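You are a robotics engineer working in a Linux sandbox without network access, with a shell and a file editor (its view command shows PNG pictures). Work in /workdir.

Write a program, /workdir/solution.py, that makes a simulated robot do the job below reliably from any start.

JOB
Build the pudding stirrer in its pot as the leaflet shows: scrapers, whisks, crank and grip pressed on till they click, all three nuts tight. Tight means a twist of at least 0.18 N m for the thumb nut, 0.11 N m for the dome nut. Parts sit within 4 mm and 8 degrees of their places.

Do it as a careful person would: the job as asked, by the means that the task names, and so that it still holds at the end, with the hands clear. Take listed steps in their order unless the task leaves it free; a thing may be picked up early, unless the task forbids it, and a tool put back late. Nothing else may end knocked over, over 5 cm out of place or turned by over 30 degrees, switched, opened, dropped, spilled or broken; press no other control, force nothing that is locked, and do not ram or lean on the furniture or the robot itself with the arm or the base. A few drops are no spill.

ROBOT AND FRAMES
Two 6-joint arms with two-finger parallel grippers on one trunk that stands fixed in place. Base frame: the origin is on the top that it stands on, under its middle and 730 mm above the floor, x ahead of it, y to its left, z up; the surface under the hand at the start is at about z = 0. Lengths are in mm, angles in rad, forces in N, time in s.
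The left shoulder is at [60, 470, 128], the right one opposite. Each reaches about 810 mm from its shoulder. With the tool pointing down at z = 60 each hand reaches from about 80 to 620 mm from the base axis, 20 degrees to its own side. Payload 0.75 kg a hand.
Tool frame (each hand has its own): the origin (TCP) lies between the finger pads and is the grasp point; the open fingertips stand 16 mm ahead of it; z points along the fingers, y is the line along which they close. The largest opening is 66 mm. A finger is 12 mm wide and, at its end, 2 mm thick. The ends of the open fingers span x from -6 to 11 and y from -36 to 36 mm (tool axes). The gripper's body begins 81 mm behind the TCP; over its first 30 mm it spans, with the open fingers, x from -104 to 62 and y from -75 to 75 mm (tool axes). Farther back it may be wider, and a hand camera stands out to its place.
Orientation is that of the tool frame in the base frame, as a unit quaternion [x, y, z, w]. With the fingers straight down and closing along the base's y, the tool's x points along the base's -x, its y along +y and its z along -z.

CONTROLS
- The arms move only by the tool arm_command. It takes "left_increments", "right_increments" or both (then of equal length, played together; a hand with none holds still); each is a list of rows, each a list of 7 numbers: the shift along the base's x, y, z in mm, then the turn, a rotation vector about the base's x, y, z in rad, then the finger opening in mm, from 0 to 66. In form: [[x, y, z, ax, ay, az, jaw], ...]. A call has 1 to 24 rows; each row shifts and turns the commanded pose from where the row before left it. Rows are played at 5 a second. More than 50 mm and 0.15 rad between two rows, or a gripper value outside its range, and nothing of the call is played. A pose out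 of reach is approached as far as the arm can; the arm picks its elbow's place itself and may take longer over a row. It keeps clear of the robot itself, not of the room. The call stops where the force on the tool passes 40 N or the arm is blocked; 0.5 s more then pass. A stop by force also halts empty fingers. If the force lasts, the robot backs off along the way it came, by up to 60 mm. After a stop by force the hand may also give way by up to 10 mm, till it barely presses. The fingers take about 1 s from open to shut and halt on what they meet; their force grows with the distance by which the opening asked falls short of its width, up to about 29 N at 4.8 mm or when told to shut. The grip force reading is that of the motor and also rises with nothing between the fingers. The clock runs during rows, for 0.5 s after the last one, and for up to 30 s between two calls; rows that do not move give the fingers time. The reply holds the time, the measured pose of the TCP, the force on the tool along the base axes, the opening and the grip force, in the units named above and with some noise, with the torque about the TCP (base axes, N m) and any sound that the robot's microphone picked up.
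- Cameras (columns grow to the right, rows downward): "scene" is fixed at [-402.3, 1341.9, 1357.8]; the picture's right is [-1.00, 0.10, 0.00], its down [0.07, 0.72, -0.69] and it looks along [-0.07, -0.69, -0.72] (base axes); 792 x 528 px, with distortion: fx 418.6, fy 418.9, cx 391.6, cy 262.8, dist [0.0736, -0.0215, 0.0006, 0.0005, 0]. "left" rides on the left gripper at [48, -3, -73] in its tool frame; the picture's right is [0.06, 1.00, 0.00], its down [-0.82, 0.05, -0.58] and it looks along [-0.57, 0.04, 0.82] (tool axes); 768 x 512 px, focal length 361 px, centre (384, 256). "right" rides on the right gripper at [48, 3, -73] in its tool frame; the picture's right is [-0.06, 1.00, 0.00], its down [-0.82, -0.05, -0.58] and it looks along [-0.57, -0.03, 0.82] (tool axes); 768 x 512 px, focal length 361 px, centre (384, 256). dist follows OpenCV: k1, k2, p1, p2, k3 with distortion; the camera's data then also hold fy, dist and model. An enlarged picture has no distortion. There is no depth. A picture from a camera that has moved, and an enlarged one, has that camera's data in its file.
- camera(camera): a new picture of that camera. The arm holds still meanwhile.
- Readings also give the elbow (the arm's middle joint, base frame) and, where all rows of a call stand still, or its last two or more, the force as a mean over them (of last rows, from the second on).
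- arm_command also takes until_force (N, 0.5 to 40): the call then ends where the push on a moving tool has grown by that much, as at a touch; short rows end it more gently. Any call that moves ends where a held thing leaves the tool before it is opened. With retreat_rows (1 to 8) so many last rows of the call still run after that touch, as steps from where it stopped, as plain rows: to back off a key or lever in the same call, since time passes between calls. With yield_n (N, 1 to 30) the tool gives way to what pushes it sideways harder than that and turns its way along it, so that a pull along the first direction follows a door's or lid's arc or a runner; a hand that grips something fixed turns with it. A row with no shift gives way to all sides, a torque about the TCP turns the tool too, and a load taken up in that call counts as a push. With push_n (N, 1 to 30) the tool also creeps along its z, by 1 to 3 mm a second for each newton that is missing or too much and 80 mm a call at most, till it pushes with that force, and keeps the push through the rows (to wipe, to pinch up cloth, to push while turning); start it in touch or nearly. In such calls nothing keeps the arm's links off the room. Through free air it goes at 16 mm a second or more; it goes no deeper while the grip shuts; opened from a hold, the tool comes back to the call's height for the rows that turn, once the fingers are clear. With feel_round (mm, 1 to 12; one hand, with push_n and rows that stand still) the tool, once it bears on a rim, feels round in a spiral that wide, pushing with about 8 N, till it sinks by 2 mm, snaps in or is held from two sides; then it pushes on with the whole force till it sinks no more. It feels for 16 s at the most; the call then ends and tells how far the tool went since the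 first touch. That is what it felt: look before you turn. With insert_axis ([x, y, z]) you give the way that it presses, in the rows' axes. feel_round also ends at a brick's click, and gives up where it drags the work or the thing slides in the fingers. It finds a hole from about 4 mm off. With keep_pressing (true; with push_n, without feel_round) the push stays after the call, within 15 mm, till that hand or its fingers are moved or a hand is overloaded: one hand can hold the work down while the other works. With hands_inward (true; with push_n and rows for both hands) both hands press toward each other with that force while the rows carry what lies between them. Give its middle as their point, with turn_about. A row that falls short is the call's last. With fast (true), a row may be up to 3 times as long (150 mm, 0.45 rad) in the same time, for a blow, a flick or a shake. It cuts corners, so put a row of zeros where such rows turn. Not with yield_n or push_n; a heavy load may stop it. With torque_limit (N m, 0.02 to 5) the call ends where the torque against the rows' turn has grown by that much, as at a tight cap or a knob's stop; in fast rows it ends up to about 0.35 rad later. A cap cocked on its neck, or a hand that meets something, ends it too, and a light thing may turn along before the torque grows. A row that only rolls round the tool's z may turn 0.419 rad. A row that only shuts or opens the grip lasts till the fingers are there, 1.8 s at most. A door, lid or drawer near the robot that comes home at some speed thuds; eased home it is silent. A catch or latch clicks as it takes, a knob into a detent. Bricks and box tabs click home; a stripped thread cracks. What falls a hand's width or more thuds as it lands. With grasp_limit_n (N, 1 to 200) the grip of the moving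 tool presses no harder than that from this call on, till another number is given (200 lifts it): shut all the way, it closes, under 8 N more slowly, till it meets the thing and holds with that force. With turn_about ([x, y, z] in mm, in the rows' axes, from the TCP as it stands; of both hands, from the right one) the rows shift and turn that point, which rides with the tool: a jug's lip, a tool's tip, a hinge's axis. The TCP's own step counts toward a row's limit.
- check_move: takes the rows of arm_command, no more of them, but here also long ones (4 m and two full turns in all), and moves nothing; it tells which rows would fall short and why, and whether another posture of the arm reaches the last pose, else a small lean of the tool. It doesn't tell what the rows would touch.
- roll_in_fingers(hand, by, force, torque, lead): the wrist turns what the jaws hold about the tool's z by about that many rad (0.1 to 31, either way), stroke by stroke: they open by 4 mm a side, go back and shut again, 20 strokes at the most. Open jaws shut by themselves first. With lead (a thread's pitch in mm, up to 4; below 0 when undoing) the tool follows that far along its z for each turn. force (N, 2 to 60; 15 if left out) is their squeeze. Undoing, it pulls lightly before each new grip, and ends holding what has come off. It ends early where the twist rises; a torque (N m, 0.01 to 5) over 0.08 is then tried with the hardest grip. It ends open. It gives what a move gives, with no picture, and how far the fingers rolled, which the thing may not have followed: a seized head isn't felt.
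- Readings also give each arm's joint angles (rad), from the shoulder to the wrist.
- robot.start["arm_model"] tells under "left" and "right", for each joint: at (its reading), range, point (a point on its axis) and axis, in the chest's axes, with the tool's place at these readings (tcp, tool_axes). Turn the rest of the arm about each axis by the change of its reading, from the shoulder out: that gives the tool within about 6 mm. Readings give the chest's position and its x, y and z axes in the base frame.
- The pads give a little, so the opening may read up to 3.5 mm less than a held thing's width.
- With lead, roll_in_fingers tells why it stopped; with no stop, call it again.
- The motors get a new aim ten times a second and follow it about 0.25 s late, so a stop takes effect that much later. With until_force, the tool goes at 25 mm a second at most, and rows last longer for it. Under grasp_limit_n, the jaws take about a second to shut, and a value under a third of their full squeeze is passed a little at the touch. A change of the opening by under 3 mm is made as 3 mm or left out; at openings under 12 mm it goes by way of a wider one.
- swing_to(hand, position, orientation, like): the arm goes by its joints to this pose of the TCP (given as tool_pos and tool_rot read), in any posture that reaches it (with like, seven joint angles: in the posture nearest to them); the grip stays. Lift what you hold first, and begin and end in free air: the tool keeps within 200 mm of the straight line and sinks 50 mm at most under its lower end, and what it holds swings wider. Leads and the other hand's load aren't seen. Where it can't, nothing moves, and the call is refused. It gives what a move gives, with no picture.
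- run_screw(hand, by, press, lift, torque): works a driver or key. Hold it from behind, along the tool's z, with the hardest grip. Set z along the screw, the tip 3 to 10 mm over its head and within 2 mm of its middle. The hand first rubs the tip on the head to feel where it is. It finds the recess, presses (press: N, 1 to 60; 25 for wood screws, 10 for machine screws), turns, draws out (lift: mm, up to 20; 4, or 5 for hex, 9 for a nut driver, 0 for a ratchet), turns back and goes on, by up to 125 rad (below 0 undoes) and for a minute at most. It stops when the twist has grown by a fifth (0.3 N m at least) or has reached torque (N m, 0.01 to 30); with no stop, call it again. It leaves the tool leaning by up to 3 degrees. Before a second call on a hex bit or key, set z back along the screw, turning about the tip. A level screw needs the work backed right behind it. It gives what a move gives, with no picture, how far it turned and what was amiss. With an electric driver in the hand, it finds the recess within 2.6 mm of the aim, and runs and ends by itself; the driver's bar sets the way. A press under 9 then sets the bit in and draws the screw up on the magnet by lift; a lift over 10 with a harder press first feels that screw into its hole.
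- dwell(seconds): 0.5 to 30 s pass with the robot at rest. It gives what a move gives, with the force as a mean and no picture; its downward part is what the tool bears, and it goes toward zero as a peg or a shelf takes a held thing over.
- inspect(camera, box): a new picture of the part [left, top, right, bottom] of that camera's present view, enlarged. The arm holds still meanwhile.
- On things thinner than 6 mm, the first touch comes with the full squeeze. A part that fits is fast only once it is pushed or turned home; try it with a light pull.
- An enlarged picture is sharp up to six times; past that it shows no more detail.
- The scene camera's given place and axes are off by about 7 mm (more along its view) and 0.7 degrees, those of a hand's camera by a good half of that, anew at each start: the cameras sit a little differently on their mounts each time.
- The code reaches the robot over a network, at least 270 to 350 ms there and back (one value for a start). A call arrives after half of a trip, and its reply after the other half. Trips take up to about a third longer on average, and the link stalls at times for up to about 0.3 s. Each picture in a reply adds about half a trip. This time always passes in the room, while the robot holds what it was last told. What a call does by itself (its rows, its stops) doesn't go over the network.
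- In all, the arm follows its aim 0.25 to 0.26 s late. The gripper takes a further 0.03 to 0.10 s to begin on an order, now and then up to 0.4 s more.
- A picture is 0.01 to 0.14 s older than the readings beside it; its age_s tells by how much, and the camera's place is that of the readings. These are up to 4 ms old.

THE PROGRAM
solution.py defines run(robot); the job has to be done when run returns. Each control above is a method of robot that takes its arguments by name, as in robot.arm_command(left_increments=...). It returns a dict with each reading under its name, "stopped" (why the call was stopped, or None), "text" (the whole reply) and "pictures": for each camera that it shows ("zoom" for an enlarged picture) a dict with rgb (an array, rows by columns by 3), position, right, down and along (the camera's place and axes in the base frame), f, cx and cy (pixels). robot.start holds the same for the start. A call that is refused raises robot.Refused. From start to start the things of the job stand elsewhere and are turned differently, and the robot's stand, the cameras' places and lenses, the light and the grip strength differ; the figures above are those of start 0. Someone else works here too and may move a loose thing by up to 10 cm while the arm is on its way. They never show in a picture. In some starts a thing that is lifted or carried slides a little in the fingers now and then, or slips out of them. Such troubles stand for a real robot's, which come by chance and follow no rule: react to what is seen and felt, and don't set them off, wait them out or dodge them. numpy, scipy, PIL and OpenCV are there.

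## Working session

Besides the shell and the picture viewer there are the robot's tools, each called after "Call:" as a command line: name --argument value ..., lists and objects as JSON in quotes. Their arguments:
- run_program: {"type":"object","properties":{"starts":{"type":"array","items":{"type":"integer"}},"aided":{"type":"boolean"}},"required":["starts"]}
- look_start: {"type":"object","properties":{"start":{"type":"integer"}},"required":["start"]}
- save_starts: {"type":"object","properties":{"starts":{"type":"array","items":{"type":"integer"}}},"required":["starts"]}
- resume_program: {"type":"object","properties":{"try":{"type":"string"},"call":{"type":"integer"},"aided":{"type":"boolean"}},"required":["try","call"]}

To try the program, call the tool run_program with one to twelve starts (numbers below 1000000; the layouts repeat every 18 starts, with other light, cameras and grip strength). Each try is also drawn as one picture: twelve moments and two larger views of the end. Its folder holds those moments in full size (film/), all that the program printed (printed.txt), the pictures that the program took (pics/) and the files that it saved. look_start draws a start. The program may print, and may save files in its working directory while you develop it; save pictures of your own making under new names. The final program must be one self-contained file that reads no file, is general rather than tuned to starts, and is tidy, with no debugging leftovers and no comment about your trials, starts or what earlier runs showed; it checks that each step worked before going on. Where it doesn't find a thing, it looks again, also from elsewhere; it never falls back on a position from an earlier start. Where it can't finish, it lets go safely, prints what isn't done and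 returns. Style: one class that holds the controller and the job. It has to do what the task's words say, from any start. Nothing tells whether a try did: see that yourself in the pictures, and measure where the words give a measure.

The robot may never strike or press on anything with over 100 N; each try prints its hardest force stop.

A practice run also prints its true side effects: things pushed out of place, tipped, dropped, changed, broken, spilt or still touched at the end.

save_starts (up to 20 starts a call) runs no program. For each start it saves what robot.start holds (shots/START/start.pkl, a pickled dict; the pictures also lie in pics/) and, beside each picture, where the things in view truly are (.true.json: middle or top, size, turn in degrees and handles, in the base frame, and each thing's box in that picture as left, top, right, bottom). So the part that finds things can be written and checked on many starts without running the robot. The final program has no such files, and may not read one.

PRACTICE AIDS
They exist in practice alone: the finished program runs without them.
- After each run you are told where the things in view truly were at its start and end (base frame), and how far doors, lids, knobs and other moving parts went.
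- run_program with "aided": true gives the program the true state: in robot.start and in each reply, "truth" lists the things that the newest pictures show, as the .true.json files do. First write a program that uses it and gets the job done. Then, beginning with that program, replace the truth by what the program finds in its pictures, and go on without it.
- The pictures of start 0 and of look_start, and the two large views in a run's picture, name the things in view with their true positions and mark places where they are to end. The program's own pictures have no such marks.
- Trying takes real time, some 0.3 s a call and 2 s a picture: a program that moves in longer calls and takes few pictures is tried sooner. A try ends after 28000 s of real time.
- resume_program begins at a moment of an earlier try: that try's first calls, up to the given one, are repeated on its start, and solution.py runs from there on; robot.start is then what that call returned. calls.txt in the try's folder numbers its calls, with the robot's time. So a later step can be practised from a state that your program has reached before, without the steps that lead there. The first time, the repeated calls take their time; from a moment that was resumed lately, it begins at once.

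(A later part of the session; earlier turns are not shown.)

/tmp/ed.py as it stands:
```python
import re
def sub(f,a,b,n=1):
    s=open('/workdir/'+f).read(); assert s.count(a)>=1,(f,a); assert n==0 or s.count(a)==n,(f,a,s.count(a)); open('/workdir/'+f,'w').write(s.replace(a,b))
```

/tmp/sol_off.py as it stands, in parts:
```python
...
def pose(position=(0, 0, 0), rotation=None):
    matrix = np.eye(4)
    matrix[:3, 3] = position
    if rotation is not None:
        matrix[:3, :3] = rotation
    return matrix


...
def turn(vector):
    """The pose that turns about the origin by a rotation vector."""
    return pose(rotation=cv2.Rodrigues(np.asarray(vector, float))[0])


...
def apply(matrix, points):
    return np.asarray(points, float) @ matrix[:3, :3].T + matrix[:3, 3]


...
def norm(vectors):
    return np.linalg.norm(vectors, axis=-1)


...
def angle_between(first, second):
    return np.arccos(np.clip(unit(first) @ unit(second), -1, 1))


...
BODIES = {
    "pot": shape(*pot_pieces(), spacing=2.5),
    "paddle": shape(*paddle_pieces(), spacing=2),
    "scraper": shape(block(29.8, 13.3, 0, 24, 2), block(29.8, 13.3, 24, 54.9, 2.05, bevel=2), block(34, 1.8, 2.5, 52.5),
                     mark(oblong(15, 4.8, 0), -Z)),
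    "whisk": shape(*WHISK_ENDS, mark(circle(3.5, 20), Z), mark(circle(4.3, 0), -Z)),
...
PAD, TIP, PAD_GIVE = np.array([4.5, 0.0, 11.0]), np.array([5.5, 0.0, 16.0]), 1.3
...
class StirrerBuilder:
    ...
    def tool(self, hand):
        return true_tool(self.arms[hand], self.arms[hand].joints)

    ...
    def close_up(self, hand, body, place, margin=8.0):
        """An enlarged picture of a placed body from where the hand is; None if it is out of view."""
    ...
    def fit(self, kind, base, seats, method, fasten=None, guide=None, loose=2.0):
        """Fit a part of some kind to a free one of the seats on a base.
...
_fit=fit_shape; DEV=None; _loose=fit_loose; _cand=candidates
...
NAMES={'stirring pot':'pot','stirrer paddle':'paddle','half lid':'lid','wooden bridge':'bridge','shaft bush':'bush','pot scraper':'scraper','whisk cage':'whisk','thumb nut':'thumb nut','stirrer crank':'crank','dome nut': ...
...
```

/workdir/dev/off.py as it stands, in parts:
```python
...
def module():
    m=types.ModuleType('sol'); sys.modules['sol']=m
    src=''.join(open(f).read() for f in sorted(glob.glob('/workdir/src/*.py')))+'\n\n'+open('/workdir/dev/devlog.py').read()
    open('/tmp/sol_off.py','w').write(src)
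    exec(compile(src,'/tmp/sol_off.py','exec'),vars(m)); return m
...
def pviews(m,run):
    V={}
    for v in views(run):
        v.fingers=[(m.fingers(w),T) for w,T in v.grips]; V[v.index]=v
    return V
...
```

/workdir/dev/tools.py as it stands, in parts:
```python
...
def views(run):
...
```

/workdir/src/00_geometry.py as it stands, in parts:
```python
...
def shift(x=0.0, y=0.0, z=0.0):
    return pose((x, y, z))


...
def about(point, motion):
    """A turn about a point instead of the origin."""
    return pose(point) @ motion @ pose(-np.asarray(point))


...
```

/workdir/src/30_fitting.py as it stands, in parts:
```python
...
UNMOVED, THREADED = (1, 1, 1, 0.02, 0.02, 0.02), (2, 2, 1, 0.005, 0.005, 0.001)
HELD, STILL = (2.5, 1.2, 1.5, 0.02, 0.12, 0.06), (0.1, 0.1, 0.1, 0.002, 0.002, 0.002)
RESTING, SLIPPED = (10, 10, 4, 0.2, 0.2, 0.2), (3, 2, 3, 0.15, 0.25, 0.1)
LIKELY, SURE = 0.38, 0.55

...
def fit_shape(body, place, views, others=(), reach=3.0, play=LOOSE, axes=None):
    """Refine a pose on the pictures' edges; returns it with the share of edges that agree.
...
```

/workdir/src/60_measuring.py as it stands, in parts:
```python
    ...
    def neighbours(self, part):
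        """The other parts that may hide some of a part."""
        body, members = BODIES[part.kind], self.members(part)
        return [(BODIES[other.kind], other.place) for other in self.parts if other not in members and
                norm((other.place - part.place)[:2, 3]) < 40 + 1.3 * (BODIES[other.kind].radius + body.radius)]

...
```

```bash
cd /workdir; cat src/65_handling.py; cat dev/off.py dev/ov.py
```

```text
    # ------------------------------------------------------------ choosing grasps

    def effort(self, hand, *tools):
        """The worst strain over some tool poses; infinite if one is out of reach."""
        postures = [joints_for(self.arms[hand], tool) for tool in tools]
        return np.inf if any(joints is None for joints in postures) else max(map(strain, postures))

    def easiest(self, options, opening, others):
        """Of options (cost, hand, tool pose, ...), the cheapest once cramped room is counted in; or None."""
        best = None
        for cost, hand, tool, *rest in sorted(options, key=lambda option: option[0]):
            if cost >= (best[0] if best else np.inf):
                break
            room = self.room(hand, tool, others, opening, enough=10)
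            cost += 0.15 * (10 - room) + 0.6 * max(2.5 - room, 0)
            if room > -2.5 and cost < (best[0] if best else np.inf):
                best = cost, hand, tool, *rest
        return best

    def easiest_of(self, tools, opening, others):
        """The hand and the tool pose that suit best for coming in along the fingers."""
        best = self.easiest([(self.effort(hand, tool, tool @ shift(z=-45)), hand, tool)
                             for hand, tool in product(HANDS, tools)], opening, others)
        if best is None:
            raise Trouble(f"no hand gets to {np.round(tools[0][:3, 3])}")
        return best[1:]

    def best_seat(self, hand, part, hold, job):
        """The cost of fitting a part with this hold, and the seat on its base that costs least."""
        sizes = KINDS[part.kind]
        seats = job.seats if angle_between(hold[:3, 2], -Z) < 0.65 else []
        tools = [(job.base.place @ seat @ inverse(hold), seat) for seat in seats]
        best = self.easiest([(self.effort(hand, tool, shift(z=sizes.clear) @ tool), hand, tool, seat)
                             for tool, seat in tools], sizes.width + 8, self.obstacles(part))
        return (best[0], best[3]) if best else (np.inf, None)

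    def grasps(self, part):
        """The hands and tool poses that can take a part from about above, each after its cost.

        Near an arm's foot, the fingers may also come down beside the part's middle and draw it in as they shut.
        """
        kind, sizes = part.kind, KINDS[part.kind]
        ways = [("top", None, 0.0), ("side", None, 0.0), ("bottom", None, 0.0)]
        ways += [("side", sizes.top, 3.5)] if sizes.side and sizes.top > sizes.side + 15 else []
        near_foot = min(self.distance(hand, part.place[:3, 3]) for hand in HANDS) < 215
        for (way, height, extra), pitch, aside in product(ways, PITCHES, (0, 10, -10) if near_foot else (0,)):
            for grasp in holds(kind, way, pitch, height):
                tool, over_top = part.place @ grasp @ shift(y=aside), max(-grasp[2, 2], 0) * (way == "side")
                lean = angle_between(tool[:3, 2], -Z)
                for hand in HANDS if lean < 0.75 else ():
                    cost = self.effort(hand, tool, shift(z=25) @ tool, tool @ shift(z=-45))
                    if cost < np.inf:
                        yield cost + extra + lean + 4 * abs(pitch) + 8 * over_top + 0.3 * abs(aside), hand, tool

    def eased(self, hand, tool, span, opening, ground, others):
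        """The cost of a grasp's cramped room, and the grasp drawn back till the fingertips are off the ground."""
        def sunk(each):
            return 3.5 - min(self.room(hand, each, ground, width, enough=3.5) for width in (span, opening))

        back = min(sunk(tool), 5)
        tool = tool @ shift(z=-back)
        room = min(self.room(hand, tool @ shift(z=-far), others, opening, enough=8) for far in (0, 20, 45))
        cost = 0.3 * (8 - room) + 3 * max(-room, 0) + max(back - 2.5, 0) + 2 * sunk(tool)
        return cost if room > -4 else np.inf, tool

    def choose_grasp(self, part, job):
        """The hand, tool pose and opening to take a part with; best is a hold that also serves to fit it."""
        found = [(cost + self.random.uniform(0, self.mishaps), hand, tool) for cost, hand, tool in self.grasps(part)]
        rise = afloat(part.kind, part.place, self.supports)
        ground = [(body, shift(z=np.clip(rise, -1, 4) * (abs(rise) < 5)) @ place) for body, place in self.supports]
        others, best = self.obstacles(part), (np.inf, None, None, None)
        for (cost, hand, tool), slack in product(sorted(found, key=lambda item: item[0])[:200], (20, 10)):
            cost += 0.03 * (20 - slack)
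            if cost >= best[0]:
                continue
            span = span_between(part.kind, inverse(tool) @ part.place)
            opening = min(span + slack, OPEN)
            extra, tool = self.eased(hand, tool, span, opening, ground, others)
            cost += extra + 3 * sum(norm((tool - failed)[:3, 3]) < 8 and norm(rotation_between(tool, failed)) < 0.15
                                    for failed in self.failed_grasps)
            if cost < best[0]:
                before = joints_for(self.arms[hand], tool @ shift(z=-45))
                free = before is not None and self.way_out(hand, before, others, opening).safe
                cost += 0 if free and self.reaches(hand, tool) else np.inf
            if job and cost < best[0]:
                cost += min(self.best_seat(hand, part, inverse(tool) @ part.place, job)[0], 6)
            if cost < best[0] and not self.permits(hand, tool):
                cost += 12
            if cost < best[0]:
                best = cost, hand, tool, opening
        if best[1] is None:
            raise Trouble(f"no hand can take the {part.kind} where it lies")
        return best[1:]

    # ------------------------------------------------------------ taking, passing and putting down

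    def holder(self, part):
        return next((hand for hand in HANDS if self.arms[hand].held is part), None)

    def close_in(self, hand, tool):
        """Come in along the open fingers, and shut them."""
        self.move(hand, tool @ shift(z=-12), step=15)
        self.settle(hand, tool, PAD, across=1.1, height=1.1)
        if norm((tool - self.tool(hand))[:3, 3]) > 8:
            raise Trouble(f"the {hand} hand stops short")
        self.set_jaw(hand, 0.0)

    def take_hold(self, hand, part):
        """Check that the shut fingers have a part between them, and keep how it sits."""
        arm = self.arms[hand]
        hold = squeezed(part.kind, inverse(self.tool(hand)) @ part.place)
        least, most = max(span_between(part.kind, hold, 13) - 6, 4), span_between(part.kind, hold) + 4
        if not least < arm.width + PAD_GIVE < most:
            raise Trouble(f"the fingers have not got hold of the {part.kind}")
        arm.held, arm.hold = part, hold

    def let_go(self, hand, extra=10.0, back=45.0):
        """Open the fingers a little and draw them off."""
        arm, tool = self.arms[hand], self.tool(hand)
        if arm.held:
            arm.held.place, arm.held = tool @ arm.hold, None
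        self.set_jaw(hand, arm.width + extra)
        backs = [far for far in (back, back / 2, back / 4) if self.reaches(hand, tool @ shift(z=-far))]
        self.move(hand, tool @ shift(z=-max(backs, default=0)), step=10)

    def pick(self, part, job=None):
        """Take up a part; tells with which hand."""
        self.locate(part)
        hand, tool, opening = self.choose_grasp(part, job)
        self.park(OTHER[hand])
        self.arms[hand].jaw = opening
        self.arrive(hand, part, tool @ shift(z=-45))
        self.failed_grasps.append(tool)
        self.close_in(hand, tool)
        self.take_hold(hand, part)
        self.failed_grasps.pop()
        self.play(hand, self.way_out(hand, self.arms[hand].joints, self.supports + self.obstacles()).path, rest=2)
        self.measure_held(hand)
        return hand

    def plan_hand_over(self, giver, job):
        """The giver's pose, and the other hand's hold and opening, for taking a part from its top; or None."""
        taker, arm = OTHER[giver], self.arms[giver]
        part, others, grasps, found = arm.held, self.obstacles(), [], []
        opening = KINDS[part.kind].width + 18
        giving = [(fingers(round(arm.width)), inverse(arm.hold)), (HOUSING, inverse(arm.hold))]
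        for pitch in PITCHES:
            options = holds(part.kind, "top", pitch)
            cost = 4 * abs(pitch) + min(self.best_seat(taker, part, inverse(options[0]), job)[0], 6)
            for grasp in options:
                room = min(self.room(taker, grasp, giving, opening - less, enough=9) for less in (0, 18))
                grasps += [(cost + 0.4 * (9 - room), grasp)] if room > 0 else []
        grasps = sorted(grasps, key=lambda item: item[0])[:16]
        for (x, z), yaw, lean, roll in product(((360, 190), (350, 240), (290, 300)), (0, 0.5, -0.5, 1, -1),
                                               (0.3, 0.6, 0.9, 1.2, 1.5), range(12)):
            tool = tool_pose((x, 0, z), yaw - arm.side * np.pi / 2, lean) @ turn(roll * np.pi / 6 * Z)
            top = (tool @ arm.hold)[:3, 2]
            cost = self.effort(giver, tool, tool @ shift(z=-60)) if top[2] > -0.1 and top[1] * arm.side < 0 else np.inf
            for extra, grasp in grasps if cost < 3 else ():
                goal = tool @ arm.hold @ grasp
                found.append((cost + extra - 0.3 * top[2] + z / 300 + self.effort(taker, goal, goal @ shift(z=-60)),
                              tool, grasp))
        for cost, tool, grasp in sorted(found, key=lambda item: item[0])[:400]:
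            giving = joints_for(arm, tool)
            taking = [joints_for(self.arms[taker], tool @ arm.hold @ grasp @ shift(z=-back)) for back in (0, 55)]
            if (cost < np.inf and self.is_free(giver, giving, others, 30) and self.is_free(taker, taking[0], others, 25)
                    and self.is_free(taker, taking[1], others + self.arm_bulk(giver, giving), 14)):
                return tool, grasp, opening
        return None

    def hand_over(self, giver, job):
        """Pass a part to the other hand, which takes it from its top, if that can be done; tells which hand has it."""
        taker, arm = OTHER[giver], self.arms[giver]
        part = arm.held
        self.park(taker)
        plan = self.plan_hand_over(giver, job)
        if plan is None:
            return giver
        tool, grasp, self.arms[taker].jaw = plan
        self.travel(giver, tool, rest=3)
        self.measure_held(giver)
        self.travel(taker, part.place @ grasp @ shift(z=-55), rest=2, alone=False)
        self.measure_held(giver, taker)
        self.close_in(taker, part.place @ grasp)
        self.take_hold(taker, part)
        self.let_go(giver, 24, 60)
        self.measure_held(taker, giver)
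        self.park(giver)
        return taker

    def gap(self, hand, seat):
        """How far the held part is over a seat, by the hand's readings."""
        return (self.tool(hand) @ self.arms[hand].hold - seat)[2, 3]

    def lower(self, hand, seat, beyond=2.0):
        """Lower the held part toward a seat until it bears; tells how near to the seat it has come.

        A stop by force may back the hand off, so in the end it returns to the lowest pose that it has reached.
        """
        gap, lowest = self.gap(hand, seat), self.tool(hand)
        for _ in range(5):
            self.move(hand, shift(z=-beyond) @ seat @ inverse(self.arms[hand].hold), step=4, until_force=8)
            sunk = gap - self.gap(hand, seat)
            if sunk > 0:
                gap, lowest = gap - sunk, self.tool(hand)
            if sunk < 1.5 or (gap < 3 - beyond and not self.reply["stopped"]):
                break
        if sunk < -0.7:
            self.move(hand, shift(z=-0.5) @ lowest, step=2, rest=1)
        return gap

    def set_down(self, hand, taker, keep_off=()):
        """Put the held part on a free level spot, where some hand can easily take it again."""
        arm = self.arms[hand]
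        body, others, found = BULKS[arm.held.kind], [*self.obstacles(), *self.stands, *keep_off], []
        resting = tool_pose((0, 0, 0), 0) @ arm.hold
        axis = resting[:3, 2]
        resting = swing(axis, axis * ((0, 0, 1) if abs(axis[2]) > 0.7 else (1, 1, 0))) @ resting
        resting = shift(*-apply(resting, body.middle)[:2], -apply(resting, body.corners)[:, 2].min()) @ resting
        for x, y in product(range(130, 471, 20), range(-400, 401, 25)):
            heights = floor(self.supports, circle(body.radius + 10, 0, (x, y)))
            reach = self.effort(taker, *[tool_pose((x, y, z), -self.arms[taker].side * 1.2) for z in (20, 110)])
            for k in range(8) if np.ptp(heights) < 1 else ():
                spot = shift(x, y, heights[0]) @ turn(k * np.pi / 4 * Z) @ resting
                tool = spot @ inverse(arm.hold)
                found.append((min(reach, 9) + self.effort(hand, tool, shift(z=45) @ tool)
                              + norm((tool - self.tool(hand))[:2, 3]) / 400, spot, tool))
        for free, (cost, spot, tool) in product((40, 28, 18), sorted(found, key=lambda item: item[0])):
            if (cost < np.inf and clearance(body, spot, others, free) >= free
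                    and self.room(hand, tool, self.obstacles() + self.stands, arm.width + free) >= free / 2):
                self.travel(hand, shift(z=45) @ tool)
                self.move(hand, shift(z=10) @ tool, step=12)
                self.lower(hand, spot, 6.0)
                return self.let_go(hand, 16)
        raise Trouble(f"there is no free spot for the {arm.held.kind}")

    def fetch(self, part, job):
        """Get a part into a hand that can fit it, by way of the other hand or the table; tells the hand and seat."""
        for _ in range(4):
            hand = self.holder(part) or self.pick(part, job)
            if angle_between(self.arms[hand].hold[:3, 2], -Z) > 0.75:
                hand = self.hand_over(hand, job)
            seat = self.best_seat(hand, part, self.arms[hand].hold, job)[1]
            if seat is not None:
                return hand, seat
            spots = [(job.base.place @ seat)[:3, 3] for seat in job.seats]
            self.set_down(hand, min(HANDS, key=lambda each: min(self.distance(each, spot) for spot in spots)))
        raise Trouble(f"the {part.kind} cannot be got into a hold that serves")

    def draw_back(self, keep):
        """After trouble, bring both hands up and away; unless they are to keep it, they put down what they hold."""
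        for hand in sorted(HANDS, key=lambda each: bool(self.arms[each].held)):
            arm = self.arms[hand]
            for _ in range(3):
                try:
                    if arm.jaw < 1 and not arm.held:
                        self.let_go(hand)
                    if arm.held and not keep:
                        self.set_down(hand, hand)
                    self.park(hand)
                    break
                except (Trouble, self.robot.Refused) as trouble:
                    self.note(trouble)
"""offline helper: builds a controller at a moment of a run without a robot"""
import sys,pickle,os,types
sys.path.insert(0,'/workdir/dev')
from tools import *
def module():
    m=types.ModuleType('sol'); sys.modules['sol']=m
    src=''.join(open(f).read() for f in sorted(glob.glob('/workdir/src/*.py')))+'\n\n'+open('/workdir/dev/devlog.py').read()
    open('/tmp/sol_off.py','w').write(src)
    exec(compile(src,'/tmp/sol_off.py','exec'),vars(m)); return m
class Fake:
    class Refused(Exception): pass
    def __init__(s,start): s.start=start
    def check_move(s,**k): return {'text':''}
def at(run,ck,call=None,m=None):
    m=m or module(); L,_=load(run)
    b=m.StirrerBuilder(Fake(dict(L[0][2],pictures={h:dict(position=[0,0,0],right=[1,0,0],down=[0,1,0],along=[0,0,1]) for h in ('left','right')})))
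    m.restore(b,pickle.load(open(f'{run}/ck_{ck}.pkl','rb')))
    if call:
        r=[l[2] for l in L[:call+1] if 'left_joint angles' in l[2]][-1]; b.take_readings(r)
    b.note=lambda *t:print(*t)
    return b,m,L
def layout(m,s):
    """uncalibrated controller with the true parts of a saved start"""
    st=pickle.load(open(f'/workdir/shots/{s}/start.pkl','rb')); b=m.StirrerBuilder(Fake(st))
    T=json.load(open(f'/workdir/shots/{s}/pics/000_scene.true.json'))['things']
    b.parts=[m.Part(m.NAMES[t['name']],m.true_guesses(t)[0]) for t in T if t['name'] in m.NAMES]
    b.y0=b.the('paddle').place[1,3]-275
    n=np.array([.866,0,-.5]); a=m.unit(np.cross(n,m.Z)); b.plane=m.pose((637,b.y0,133),np.c_[a,np.cross(n,a),n]); m.true_fixtures(b)
    return b
def pviews(m,run):
    V={}
    for v in views(run):
        v.fingers=[(m.fingers(w),T) for w,T in v.grips]; V[v.index]=v
    return V
import re
def fits(run,kind,n=3):
    """(call, view indices, score, position, tilt, yaw) of logged fits"""
    out={}
    for l in open(run+'/out.txt'):
        g=re.match(r'\[(\d+) \d+s\]\s+fit %s \[([\d, ]+)\] (\S+) at \[([^\]]+)\].* tilt (\S+) yaw (\S+)'%kind,l)
        if g and len(g[2].split(','))==n:
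            k=tuple(map(int,g[2].split(','))); e=(int(g[1]),k,float(g[3]),np.array(g[4].split(),float),float(g[5]),float(g[6]))
            if k not in out or e[2]>out[k][2]: out[k]=e
    return list(out.values())
"""overlay helper"""
import sys; sys.path.insert(0,'/workdir/dev')
from off import *
def overlay(m,v,body,place,others=(),w=512):
    im=v.rgb; im=(np.clip(im/max(np.percentile(im,99),60),0,1)**0.7*255).astype(np.uint8).copy()
    e=m.seen_edges(body,place,v,others)
    for p in e.pixels: cv2.circle(im,tuple(int(x) for x in p),2,(0,255,0),-1)
    im=cv2.resize(im,(w,w*2//3),interpolation=cv2.INTER_AREA); cv2.putText(im,str(v.index),(5,20),0,.7,(0,255,255),2); return im
```

```bash
cd /workdir; cat dev/devlog.py; grep -h -B2 "held" runs/051_start1015/out.txt | head -30
```

```text
import pickle, time, sys, traceback, base64, zlib
import ctypes, os
    for _n in ('scipy_openblas_set_num_threads64_','scipy_openblas_set_num_threads','openblas_set_num_threads'):
        try: getattr(ctypes.CDLL(_l),_n)(1)
        except (AttributeError,OSError): pass
cv2.setNumThreads(1)
np.set_printoptions(precision=2,suppress=True,linewidth=200)
class Log:
    def __init__(s,robot):
        s._r=robot; s.start=robot.start; s.Refused=robot.Refused; s._f=open('log.pkl','wb'); s.tag=''; s.n=0; s.npic=0; s.T={}; s.truth=None; s._put('start',{},robot.start)
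    def _put(s,n,kw,r):
        q={k:v for k,v in r.items() if k!='pictures'}
        q['pictures']={c:{a:b for a,b in p.items() if a!='rgb'} for c,p in r.get('pictures',{}).items()}
        if r.get('truth'): s.truth=r['truth']
        if n!='start': s.npic+=len(q['pictures'])
        pickle.dump((n,kw,q,s.tag),s._f); s._f.flush()
    def __getattr__(s,n):
        def call(**kw):
            r=getattr(s._r,n)(**kw); s.n+=1; s._put(n,kw,r); return r
        return call
def brief(x):
    if isinstance(x,Part): return x.kind
    if isinstance(x,np.ndarray) and x.shape==(4,4): return 'T'+str(np.round(x[:3,3],1)).replace('  ',' ')
    if isinstance(x,(float,np.floating)): return '%.2f'%x
    if isinstance(x,(str,int,bool,np.bool_)) or x is None: return str(x)
    if isinstance(x,np.ndarray) and x.size<7: return str(x)
    if isinstance(x,tuple) and len(x)<5: return '('+','.join(map(brief,x))+')'
    return '.'
def traced(name,extra=None):
    def f(s,*a,**k):
        t=time.process_time(); r=getattr(StirrerBuilder,name)(s,*a,**k)
        s.note('  '+name,*map(brief,a),'->',brief(r),extra(s,a,r) if extra else '','%.0fs'%(time.process_time()-t) if time.process_time()-t>8 else '')
        return r
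    return f
def heard(s): return [l[:75] for l in s.reply['text'].splitlines() if l.startswith(('the','heard','stopped'))]
def relpos(s,a,r): return f"{(s.tool(a[0])@s.arms[a[0]].hold-a[1])[:3,3]} {heard(s)}"
def lean(T): return '%.0f'%np.degrees(angle_between(T[:3,2],-Z))
_fit=fit_shape; DEV=None; _loose=fit_loose; _cand=candidates
def quiet(f):
    def g(*a,**k):
        if not DEV: return f(*a,**k)
        v=DEV.verbose; DEV.verbose=False
        try: return f(*a,**k)
        finally: DEV.verbose=v
    return g
fit_loose=quiet(_loose);
_closely=quiet(fit_closely)
def fit_closely(kind,place,views,*a):
    p,sc=_closely(kind,place,views,*a); b=BODIES[kind]
    if DEV and DEV.verbose: DEV.note('    close',kind,[v.index for v in views],'%.2f'%sc,'at',p[:3,3],'d',apply(p,b.middle)-apply(place,b.middle),'col %.2f'%colour_score(kind,p,views),'tilt %.1f yaw %.1f'%(np.degrees(angle_between(p[:3,2],Z)),np.degrees(heading(p[:3,0]))))
    return p,sc
pass; candidates=quiet(_cand)
def fit_shape(body,place,views,others=(),reach=3.0,play=LOOSE,axes=None):
    p,sc=_fit(body,place,views,others,reach,play,axes)
    if DEV and DEV.verbose:
        k=[n for n,b in BODIES.items() if b is body] or ['group']; A=np.eye(3) if axes is None else axes[:3,:3]
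        DEV.note('    fit',k[0],[v.index for v in views],'%.2f'%sc,'at',p[:3,3],'d',(apply(p,body.middle)-apply(place,body.middle))@A,'r',np.round(np.degrees(rotation_between(place,p)@A),1),'tilt %.1f yaw %.1f'%(np.degrees(angle_between(p[:3,2],Z)),np.degrees(heading(p[:3,0]))))
    return p,sc
class Dev(StirrerBuilder):
    verbose=True
    def __init__(s,robot):
        global DEV
        s._v=open('views.pkl','wb'); s._out=open('out.txt','w'); DEV=s; s.n0=0
        log=Log(robot)
        if globals().get('BLOB'): log.start=dict(log.start,pictures={h:dict(position=[0,0,0],right=[1,0,0],down=[0,1,0],along=[0,0,1]) for h in HANDS})
        super().__init__(log)
    def photograph(s,hand,box=None):
        v=super().photograph(hand,box); v.index=s.robot.npic-1; v.call=s.robot.n; v.tag=s.robot.tag
        pickle.dump({**{k:x for k,x in vars(v).items() if k not in('rgb','fingers')},'grips':[(round(a.width),f[1]) for a,f in zip(s.arms.values(),v.fingers)],'truth':s.robot.truth},s._v); s._v.flush()
        return v
    def note(s,*text):
        if isinstance(text[0],Exception): text=('TROUBLE',*text,[f.name for f in traceback.extract_tb(text[0].__traceback__) if f.name!='f'][1:])
        print(f"[{s.robot.n+s.n0} {s.reply['clock']:.0f}s]",*text,file=s._out,flush=True)
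    choose_grasp=traced('choose_grasp',lambda s,a,r:'lean '+lean(r[1]))
    take_hold=traced('take_hold',lambda s,a,r:f'w {s.arms[a[0]].width} span {span_between(a[1].kind,s.arms[a[0]].hold):.1f}')
    clip_on=traced('clip_on',lambda s,a,r:f'{s.clicked} {relpos(s,(a[0],a[2]),r)}'); settle=traced('settle'); lower=traced('lower',relpos); feel_home=traced('feel_home',relpos)
    plan_hand_over=traced('plan_hand_over'); set_down=traced('set_down'); fetch=traced('fetch',lambda s,a,r:'lean '+lean(s.arms[r[0]].hold))
    sits_right=traced('sits_right',lambda s,a,r:str((inverse(a[1])@a[0].place)[:3,3])); press_home=traced('press_home'); plan_pot=traced('plan_pot')
    search=traced('search'); permits=traced('permits'); pull_tight=traced('pull_tight'); draw_back=traced('draw_back')
    def roll(s,hand,angle,*a,**k):
        r=super().roll(hand,angle,*a,**k)
        if angle>0 and not k.get('fast'): s.note('  roll',hand,'%.2f'%angle,r,'tw %.2f j6 %.2f'%(s.twist(hand),s.arms[hand].joints[5]),s.tool(hand)[:3,3],heard(s))
        return r
    def push(s,hand):
        p=s.tool(hand)[:3,3]; o=s.order; F=[]
        def order(h,rows,**k): r=o(h,rows,**k); F.append((s.arms[h].force.round().tolist(),(s.tool(h)[:3,3]-p).round(1).tolist())); return r
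        s.order=order
        try: super().push(hand)
        finally: del s.order; s.note('  push',hand,s.clicked,F)
    def wind(s,hand,wound):
        a=s.arms[hand].axis; T=s.tool(hand); super().wind(hand,wound); s.note('  wind',hand,wound,'drift',(s.tool(hand)-T)[:3,3],(s.tool(hand)-T)[:2,2]*1000,'axis change',(s.arms[hand].axis-a)*1000)
    def true(s,name):
        return [t for t in s.robot.truth or [] if NAMES.get(t['name'])==name]
    def dump_cal(s):
        for h,a in s.arms.items():
            s.note(h,'bias',a.bias*[1,1,1,1000,1000,1000],'given',a.given_mount[:3,3],'off',np.degrees(a.offset),'mount',a.mount[:3,3],np.degrees(rotation_between(a.given_mount,a.mount)),'base',a.base[:3,3],np.degrees(rotation_between(np.eye(4),a.base)))
NAMES={'stirring pot':'pot','stirrer paddle':'paddle','half lid':'lid','wooden bridge':'bridge','shaft bush':'bush','pot scraper':'scraper','whisk cage':'whisk','thumb nut':'thumb nut','stirrer crank':'crank','dome nut':'dome nut','wooden grip':'grip'}
def true_guesses(t):
    k=NAMES[t['name']]; b=BODIES[k]
    return [pose(t['centre'])@turn(np.radians(t['yaw'])*Z)@turn(np.radians(t['tilt']*sg)*X)@pose(-b.middle) for sg in ((1,-1) if 3<t['tilt']<177 else (1,))]
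def true_fixtures(b):
    y0,plane=b.y0,b.plane
    b.grounds=[(shape(block(2000,3000,-50,0),spacing=100),pose()),(shape(block(260,310,0,10),spacing=3),shift(363,y0+295)),(shape(block(280,310,0,10),spacing=3),shift(363,y0-305))]
    b.fixtures=[(shape(block(440,330,0,30),spacing=5),plane),(WALL_BEHIND_LEAFLET,shift(627))]+[(shape(lathe((100,0),(100,25)),lathe((65,0),(65,150)),spacing=5),shift(*a.base[:2,3])) for a in b.arms.values()]+[(shape(lathe((52,0),(52,110)),lathe((25,0),(25,330),at=(-35,0)),spacing=5),shift(20,5))]
def state(b):
    ix=lambda p:None if p is None else b.parts.index(p)
    return {'arms':{h:dict(vars(a),held=ix(a.held)) for h,a in b.arms.items()},'parts':[dict(vars(p),base=ix(p.base)) for p in b.parts],
        'extra':{k:v for k,v in vars(b).items() if k not in('arms','parts','robot','_v','_out','reply','fixtures','grounds','stands','n0')},
        'boards':[(next(k for k,x in BODIES.items() if x is o),p) for o,p in b.grounds[1:]],'leaflet':b.fixtures[0][1],'stands':[p for _,p in b.stands]}
def checkpoint(b,name):
    pickle.dump(state(b),open(f'ck_{name}.pkl','wb')); b.note('CHECKPOINT',name,'call',b.robot.n+b.n0)
def restore(b,st):
    b.parts=[Part(p['kind'],p['place']) for p in st['parts']]; ob=lambda i:None if i is None else b.parts[i]
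    for q,p in zip(b.parts,st['parts']): vars(q).update(p,base=ob(p['base']),done=p.get('done',p['base'] is not None))
    for h,a in st['arms'].items(): vars(b.arms[h]).update(a,held=ob(a['held']))
    vars(b).update(st['extra'])
    if 'leaflet' not in st: return true_fixtures(b)
    b.grounds=[(TABLE,pose())]+[(BODIES[k],p) for k,p in st['boards']]; b.stands=[(BULKS['bridge'],p) for p in st['stands']]
    b.fixtures=[(LEAFLET,st['leaflet']),(WALL_BEHIND_LEAFLET,shift(st['leaflet'][0,3])),(TRUNK,pose())]+[(ARM_FOOT,shift(*a.shoulder[:2,3])) for a in b.arms.values()]
def start(robot,cls=None):
    b=Dev(robot)
    if BLOB: restore(b,pickle.loads(zlib.decompress(base64.b64decode(BLOB)))); b.n0=N0; return b
    plane=b.calibrate(); b.dump_cal(); b.robot.tag='full'; b.verbose=False; t=time.time(); b.survey(plane); b.verbose=True; b.robot.tag=''; b.step=0
    T=[t for t in robot.start.get('truth') or [] if t['name'] in NAMES]
    b.note('SURVEY %.0fs'%(time.time()-t),os.environ.get('OPENBLAS_NUM_THREADS'),[(p.kind,*apply(p.place,BODIES[p.kind].middle).round().astype(int).tolist(),int(np.degrees(angle_between(p.place[:3,2],Z))),int(min([norm((apply(p.place,BODIES[p.kind].middle)-t['centre'])[:2]) for t in T if NAMES[t['name']]==p.kind]+[999]))) for p in b.parts]); return b
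def truth_report(b):
    b.robot.camera(camera='scene')
    b.note('TRUTH',[(NAMES[t['name']],*[int(c) for c in t['centre']],int(t['yaw']),t['tilt']) for t in b.robot.truth or [] if t['name'] in NAMES and t['centre'][2]>35 or 'pot' in t['name']])
def run_steps(b,until=99):
    try:
        for k,(name,step) in enumerate(b.steps()):
            if k<b.step or k>until: continue
            checkpoint(b,f's{k}'); t=time.time(); b.note('=== STEP',k,name); step(); b.step=k+1; b.note('done %.0fs real, cpu %.0f'%(time.time()-t,time.process_time()))
    except Exception: b.note(traceback.format_exc())
    b.draw_back(keep=False)
    truth_report(b)
[595 1313s]     fit bush [186] 0.53 at [171.75  35.28 133.57] d [-0.  0. -0.] r [-0. -0. -0.] tilt 0.3 yaw 113.9
[596 1315s]   lower right T[171.4 35.1 105.9] -> 26.78 [ 0.16 -1.06 26.78] ['stopped in row 4 (right hand): the force on the tool changed by as much as '] 
[597 1320s]   feel_home right T[171.4 35.1 105.9] 8 -> 6.82 [0.32 0.53 6.82] ['the right tool went since the first touch: [-0.1, -0.8, -17.5]', 'stopped in row 6 (right hand): it sank and bears again, or is held from two'] 
--
[615 1362s]     fit bush [192] 0.54 at [171.99  36.2  134.4 ] d [-0.01 -0.01  0.01] r [-0. -0. -0.] tilt 0.5 yaw 114.3
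[617 1366s]   lower right T[171.3 35.4 105.8] -> 8.98 [-1.5  -0.47  8.98] ['stopped in row 3 (right hand): the force on the tool changed by as much as '] 
[618 1376s]   feel_home right T[171.3 35.4 105.8] 8 -> 3.81 [-2.12  1.69  3.81] ['the right tool went since the first touch: [-0.6, 1.2, -5.3]', 'stopped in row 6 (right hand): it sank and bears again, or is held from two'] 
--
[664 1484s]     fit bush [203] 0.52 at [171.55  36.1  133.77] d [-0.   -0.01  0.  ] r [-0.  0. -0.] tilt 0.4 yaw -133.6
[668 1492s]   lower right T[171.6 35. 105.6] -> 4.32 [-3.01  0.14  4.94] ['stopped in row 2 (right hand): the force on the tool changed by as much as '] 
[669 1497s]   feel_home right T[171.6 35. 105.6] 8 -> -12.02 [ -2.82   3.41 -12.02] ['the right tool went since the first touch: [-0.3, 1.8, -14.1]', 'stopped in row 6 (right hand): it sank and bears again, or is held from two'] 
[670 1499s]   lower right T[171.9 39.2 83.6] -> 8.88 [-2.41 -1.01  8.88] ['stopped in row 4 (right hand): the force on the tool changed by as much as '] 
[671 1504s]   feel_home right T[171.9 39.2 83.6] 8 -> 1.31 [-1.06  1.3   1.31] ['the right tool went since the first touch: [1.0, 0.6, -6.5]', 'stopped in row 6 (right hand): it sank and bears again, or is held from two'] 
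```

```bash
cd /workdir; cat > /tmp/b2.py <<'E'
import sys; sys.path.insert(0,'/workdir/dev')
from ov import *
import glob,re
m=module(); NAMES=m.NAMES
UNP=(2.5,1.2,1.5,0.02,0.01,0.06)
rows=[]
for run in sorted(glob.glob('runs/05[01]_start*')):
    if not os.path.exists(run+'/views.pkl'): continue
    L=open(run+'/out.txt').read().splitlines(); V=None
    for k,l in enumerate(L):
        if 'take_hold' not in l or 'TROUBLE' in l or k+1>=len(L): continue
        g=re.match(r'\[(\d+) \d+s\]\s+fit ([a-z ]+) \[(\d+)\] (\S+) at \[([^\]]+)\] d \[([^\]]+)\] r \[([^\]]+)\] tilt (\S+) yaw (\S+)',L[k+1])
        if not g: continue
        kind,i,sc=g[2],int(g[3]),float(g[4]); P,D,R=(np.array(g[j].split(),float) for j in (5,6,7)); T,Yw=float(g[8]),float(g[9])
        if kind not in ('bush','thumb nut','dome nut','grip','whisk','scraper','crank','lid'): continue
        if V is None: V=pviews(m,run)
        v=V[i]; A=v.tool[:3,:3]; body=m.BODIES[kind]
        if abs(np.linalg.norm((A@R)[:2])-T)>2: continue
        Rf=m.turn(np.radians(A@R))@m.turn(np.radians(Yw-(A@R)[2])*m.Z); fit=m.pose(P)@Rf
        mid=m.apply(fit,body.middle)-A@D
        guess=m.pose(mid)@m.turn(np.radians(Yw-(A@R)[2])*m.Z)@m.pose(-body.middle)
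        a=m._fit(body,guess,[v],(),2.5,m.HELD,v.tool)
        sq=m._fit(body,guess,[v],(),2.5,UNP,v.tool)
        b=m._fit(body,sq[0],[v],(),0.8,m.HELD,v.tool)
        tr=[t for t in v.truth or [] if NAMES.get(t['name'])==kind]
        t=min(tr,key=lambda t:np.linalg.norm(t['centre']-mid)) if tr else None
        tl=lambda p:np.degrees(m.angle_between(p[:3,2],m.Z))
        dd=np.linalg.norm((a[0]-b[0])[:3,3])
        rows.append((kind,run[5:],i,a[1],tl(a[0]),sq[1],b[1],tl(b[0]),t and t['tilt'],dd))
    del V
for r in sorted(rows):
    if r[-1]>0.3 or abs(r[3]-r[6])>0.04: print('%-10s %s %3d free %.2f tilt %4.1f | stiff %.2f then %.2f tilt %4.1f | true %s  diff %.1f'%r)
print(len(rows))
E
time python3 /tmp/b2.py
```

```text
bush       051_start1015 183 free 0.51 tilt 15.1 | stiff 0.78 then 0.79 tilt  0.5 | true 1  diff 3.1
bush       051_start1015 200 free 0.52 tilt 13.1 | stiff 0.79 then 0.79 tilt  0.2 | true 1  diff 2.4
bush       051_start1017 150 free 0.78 tilt  0.8 | stiff 0.80 then 0.83 tilt  1.0 | true 0  diff 0.4
dome nut   050_start1009 301 free 0.64 tilt  2.1 | stiff 0.63 then 0.64 tilt  0.7 | true 0  diff 1.3
dome nut   051_start1009 289 free 0.72 tilt  2.8 | stiff 0.72 then 0.71 tilt  0.3 | true 1  diff 1.4
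lid        051_start1009 256 free 0.70 tilt  1.3 | stiff 0.70 then 0.70 tilt  1.2 | true 1  diff 0.6
thumb nut  050_start1007 199 free 0.56 tilt  1.0 | stiff 0.57 then 0.56 tilt  1.7 | true 1  diff 0.3
thumb nut  050_start1010 201 free 0.69 tilt  0.6 | stiff 0.69 then 0.70 tilt  0.8 | true 0  diff 0.4
thumb nut  050_start1011 203 free 0.63 tilt  0.6 | stiff 0.63 then 0.61 tilt  1.2 | true 0  diff 0.6
thumb nut  051_start1009 206 free 0.72 tilt  0.5 | stiff 0.74 then 0.74 tilt  0.3 | true 0  diff 0.3
118
real	0m7.269s
user	0m6.870s
sys	0m0.325s
```

```bash
cd /workdir; cat > /tmp/e1.py <<'E'
import sys; sys.path.insert(0,'/tmp')
from ed import sub
sub('src/30_fitting.py','''HELD, STILL = (2.5, 1.2, 1.5, 0.02, 0.12, 0.06), (0.1, 0.1, 0.1, 0.002, 0.002, 0.002)
RESTING, SLIPPED = (10, 10, 4, 0.2, 0.2, 0.2), (3, 2, 3, 0.15, 0.25, 0.1)
''','''HELD, UNPITCHED = (2.5, 1.2, 1.5, 0.02, 0.12, 0.06), (2.5, 1.2, 1.5, 0.02, 0.01, 0.06)
RESTING, SLIPPED = (10, 10, 4, 0.2, 0.2, 0.2), (3, 2, 3, 0.15, 0.25, 0.1)
STILL = (0.1, 0.1, 0.1, 0.002, 0.002, 0.002)
''')
sub('src/60_measuring.py','''        arm, tool = self.arms[hand], self.tool(hand)
        part, body = arm.held, BODIES[arm.held.kind]
        part.place = tool @ arm.hold
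        views = [view for view in (self.close_up(each, body, part.place, 14.0) for each in (hand, *helpers)) if view]
        tool, others = views[0].tool, self.neighbours(part)
        fits = [fit_shape(body, tool @ arm.hold, views, others, 2.5, HELD, tool)]
        for slide, pitch in product((0, 5, 10), (0, 0.2, -0.2)) if fits[0][1] < 0.48 else ():
            guess = shift(z=slide) @ about(PAD, turn(pitch * Y)) @ arm.hold
            for play, doubt in ((HELD, 0.05), (SLIPPED, 0.12)):
                place, score = fit_shape(body, tool @ guess, views, others, 4.0, play, tool)
                fits.append((place, score - doubt))
        if known:
            fits.append((tool @ arm.hold, fit_shape(body, tool @ arm.hold, views, others, 0.6, STILL, tool)[1] + 0.07))
        part.place, score = max(fits, key=lambda fit: fit[1])
''','''        def fit(guess, reach, play, doubt=0.0):
            place, match = fit_shape(body, guess, views, others, reach, play, tool)
            return place, match - doubt

        arm, tool = self.arms[hand], self.tool(hand)
        part, body = arm.held, BODIES[arm.held.kind]
        part.place = tool @ arm.hold
        views = [view for view in (self.close_up(each, body, part.place, 14.0) for each in (hand, *helpers)) if view]
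        tool, others = views[0].tool, self.neighbours(part)
        fits = [fit(fit(tool @ arm.hold, 2.5, UNPITCHED)[0], 0.8, HELD), fit(tool @ arm.hold, 2.5, HELD, 0.02)]
        for slide, pitch in product((0, 5, 10), (0, 0.2, -0.2)) if max(fits[0][1], fits[1][1]) < 0.48 else ():
            slipped = tool @ shift(z=slide) @ about(PAD, turn(pitch * Y)) @ arm.hold
            fits += [fit(slipped, 4.0, HELD, 0.05), fit(slipped, 4.0, SLIPPED, 0.12)]
        if known:
            fits.append((tool @ arm.hold, fit(tool @ arm.hold, 0.6, STILL)[1] + 0.07))
        part.place, score = max(fits, key=lambda each: each[1])
''')
E
python3 /tmp/e1.py; sed -n 1,183p src/00_geometry.py | grep -n "^def \|^[A-Z]" ; grep -n -A8 "^def tool_pose" src/00_geometry.py; cat src/62_finding.py; grep -n "TROUBLE" runs/051_start1018/out.txt | head -20
```

```text
3:The arms are first calibrated against the printed leaflet. Parts are then found and
6:Lengths are in mm, angles in rad; a pose is a 4 x 4 matrix in the base frame.
22:X, Y, Z = np.eye(3)
25:def pose(position=(0, 0, 0), rotation=None):
33:def shift(x=0.0, y=0.0, z=0.0):
37:def turn(vector):
42:def nudge(step):
47:def inverse(matrix):
52:def apply(matrix, points):
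56:def rotation_between(first, second):
61:def norm(vectors):
65:def unit(vectors):
70:def wrap(angle, period=2 * np.pi):
74:def heading(vector):
78:def angle_between(first, second):
82:def swing(first, second):
87:def about(point, motion):
92:def level(angle):
97:def tool_pose(position, yaw, lean=0.0):
104:HANDS = ("left", "right")
105:OTHER = {"left": "right", "right": "left"}
106:ELBOW_SET, UPPER_ARM, FOREARM, HAND_LENGTH = 59.55, 300.0, 300.0, 199.8
107:JOINT_LOW = np.array([-2.9, -1.7, 0.45, -2.8, 0.25, -2.93])
108:JOINT_HIGH = np.array([2.9, 1.14, 2.75, 2.8, 2.1, 2.93])
109:FRICTION_BAND = np.array([2.5, 12.0, 6.0, 2.5, 3.0, 2.5]) / 1000
110:WRIST_FRICTION = 0.09
111:JOINT_STIFFNESS = np.array([250, 480, 420, 100, 100, 20]) * 1000.0
112:PITCH_JOINTS = np.array([0, 1, 1, 0, 1, 0])
113:STROKE = np.array([8, 14, 18, -14, -24, 14]) / 1000
114:JOINT_STEP = np.array([0.08, 0.07, 0.09, 0.14, 0.14, 0.14])
115:SHOULDER = np.eye(6)[1]
116:OPEN, FREE_AIR = 66.0, 22.0
117:PICTURE, FOCAL = np.array([768, 512]), 361.4
120:def chain(side, joints):
131:def jacobian(side, joints, point=None):
138:def solve_chain(side, tool):
154:def true_tool(arm, joints):
159:def read_tool(arm, joints):
164:def joints_for(arm, tool):
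173:def easy(joints):
178:def strain(joints):
97:def tool_pose(position, yaw, lean=0.0):
98-    """A tool that points down, its camera looking toward yaw; lean lifts the fingers that way."""
99-    return pose(position) @ turn(yaw * Z) @ turn((np.pi - lean) * Y)
100-
101-
102-# ---------------------------------------------------------------- arms
103-
104-HANDS = ("left", "right")
105-OTHER = {"left": "right", "right": "left"}

    # ------------------------------------------------------------ finding parts

    def spots(self):
        """Points spread over all of the table that the hands reach."""
        points = np.array(list(product(range(-60, 661, 20), range(-640, 641, 20), [12.0])))
        reach = np.min([norm((points - arm.base[:3, 3])[:, :2]) for arm in self.arms.values()], axis=0)
        return points[(reach > 110) & (reach < 680)]

    def screens(self):
        """The large things that hide parts of the table."""
        return self.fixtures + [(BODIES[part.kind], part.place) for part in self.parts if part.kind == "pot"]

    def overviews(self, spots):
        """Pictures from high up, enough of them to show each of some spots three times."""
        random, options, chosen, views = self.random, [], [], []
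        screens = self.screens()
        while len(options) < 500:
            hand, target, yaw = random.choice(HANDS), random.choice(spots), random.uniform(-np.pi, np.pi)
            eye = target + random.uniform(300, 430) * unit(Z - random.uniform(0.05, 0.6) * level(yaw))
            tool = self.looking_at(hand, target, eye, row=115)
            joints = joints_for(self.arms[hand], tool)
            if easy(joints) and tool[0, 3] > 110 and tool[2, 3] > 215 and abs(joints[5]) < 1.8:
                view = SimpleNamespace(pose=tool @ self.arms[hand].mount, f=FOCAL, centre=PICTURE / 2,
                                       fingers=[(fingers(OPEN), tool)])
                seen = shown(view, spots, screens)
                options.append(SimpleNamespace(hand=str(hand), tool=tool, joints=joints, seen=seen))
        wanted = np.ones(len(spots))
        while options and len(chosen) < 26:
            best = max(options, key=lambda each: each.seen @ wanted)
            if best.seen @ wanted < 0.012 * len(spots):
                break
            options = [each for each in options if each is not best]
            if self.is_free(best.hand, best.joints, self.obstacles(), 40.0):
                chosen.append(best)
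                options = [each for each in options if norm((each.tool - best.tool)[:3, 3]) > 45]
                wanted[best.seen] *= 0.4 * (wanted[best.seen] > 0.2)
        for hand, arm in self.arms.items():
            stops = [each for each in chosen if each.hand == hand]
            while stops:
                best = min(stops, key=lambda each: np.abs((each.joints - arm.joints) / JOINT_STEP).max())
                stops = [each for each in stops if each is not best]
                self.park(OTHER[hand])
                arm.jaw = arm.jaw if arm.held else OPEN
                self.travel(hand, best.tool, rest=2)
                views.append(self.photograph(hand))
        return views

    def survey(self, leaflet):
        """Find the boards and all parts, and level the calibrated frame on the table."""
        self.grounds = [(TABLE, pose())]
        self.fixtures = [(LEAFLET, leaflet), (WALL_BEHIND_LEAFLET, shift(leaflet[0, 3])), (TRUNK, pose())]
        self.fixtures += [(ARM_FOOT, shift(*arm.shoulder[:2, 3])) for arm in self.arms.values()]
        spots, views = np.array([spot for spot in self.spots() if spot[0] > 50]), []
        for _ in range(3):
            views += self.overviews(spots)
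            field = evidence(views, spots, self.fixtures)
            finds = candidates(field, ["pot"], self.supports)[:1] + candidates(field, BOARDS, self.supports)[:2]
            if len(finds) == 3 and min(find.score for find in finds) > LIKELY:
                break
        else:
            raise Trouble("the pot and the two boards are not to be seen")
        motion = levelling(np.vstack([apply(find.place, oblong(200, 200, 0)) for find in finds]))
        for arm in self.arms.values():
            arm.base = motion @ arm.base
        for view in views:
            view.pose, view.fingers = motion @ view.pose, [(body, motion @ place) for body, place in view.fingers]
        pot, *boards = [shift(*(motion @ find.place)[:2, 3]) @ turn(heading(find.place[:3, 0]) * Z) for find in finds]
        self.grounds += [(BODIES[find.kind], board) for find, board in zip(finds[1:], boards)]
        self.parts = [Part("pot", facing(pot, -Y))]
        self.find_parts(evidence(views, spots, self.screens()))

    def find_parts(self, field):
        """Take each loose part to be where it shows best; those in doubt are then looked at closely."""
        doubtful = []
        for kind in [kind for kind in LOOKS if kind in KINDS and kind != "pot"]:
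            finds = candidates(field, [kind], self.supports, self.obstacles())
            rivals = finds[LOOKS[kind].count:][:2]
            for k in range(LOOKS[kind].count):
                self.parts.append(Part(kind, finds[k].place if k < len(finds) else shift(z=-300)))
                if k >= len(finds) or finds[k].score < max([0.45] + [find.score for find in rivals]) + 0.15:
                    doubtful.append((self.parts[-1], rivals))
        for part, rivals in doubtful:
            self.insist(lambda: self.measure(part) or self.found_among(part, rivals) or self.search(part))
        self.stands = [(BULKS["bridge"], self.the("bridge").place)]

    def apart_from(self, part):
        """The placed bodies that neither are a part nor rest on it."""
        riders = [other for each in self.parts if each.base is part for other in self.members(each)]
        return self.obstacles(part, *riders)

    def found_among(self, part, finds):
        """Look closely at some candidates for a part; tells whether one of them has turned out to be it."""
        last, others = part.place, self.apart_from(part)
        for find in finds:
            if not overlaps(part.kind, find.place, others):
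                self.put(part, facing(find.place, last[:3, 0]) if KINDS[part.kind].symmetry == 2 else find.place)
                if self.measure(part) and not overlaps(part.kind, part.place, others):
                    return True
                self.put(part, last)
        return False

    def search(self, part):
        """Look for a part round the spot where it was, then all over the table; beside the pot, and on it."""
        spots = self.spots()
        spots[:, 2] += floor(self.supports, spots)
        for radius, beside in ((130, True), (130, False), (260, True), (np.inf, True), (np.inf, False)):
            screens = self.screens() if beside and part.kind != "pot" else self.fixtures
            near = spots[norm((spots - part.place[:3, 3])[:, :2]) < radius]
            views = self.overviews(near) if len(near) else []
            if views and self.found_among(part, candidates(evidence(views, near, screens), [part.kind], self.supports,
                                                           self.apart_from(part))[:3]):
                return
        raise Trouble(f"the {part.kind} is nowhere to be seen")
108:[358 782s] TROUBLE the scraper does not sit right ['install', 'put_on', 'check_seat']
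591:[1228 2623s] TROUBLE the crank has slipped out of the fingers ['install', 'put_on', '<lambda>', 'slide_on', 'hover', 'arrive', 'travel', 'play', 'order']
616:[1417 3054s] TROUBLE the crank is nowhere to be seen ['install', 'put_on', 'fetch', 'pick', 'locate', 'search']
656:[1614 3512s] TROUBLE the crank is nowhere to be seen ['install', 'put_on', 'fetch', 'pick', 'locate', 'search']
686:[1806 3950s] TROUBLE the crank is nowhere to be seen ['install', 'put_on', 'fetch', 'pick', 'locate', 'search']
716:[2001 4400s] TROUBLE the crank is nowhere to be seen ['install', 'put_on', 'fetch', 'pick', 'locate', 'search']
739:[2182 4809s] TROUBLE the crank is nowhere to be seen ['install', 'put_on', 'fetch', 'pick', 'locate', 'search']
767:[2376 5265s] TROUBLE the crank is nowhere to be seen ['install', 'put_on', 'fetch', 'pick', 'locate', 'search']
797:[2570 5710s] TROUBLE the crank is nowhere to be seen ['install', 'put_on', 'fetch', 'pick', 'locate', 'search']
```

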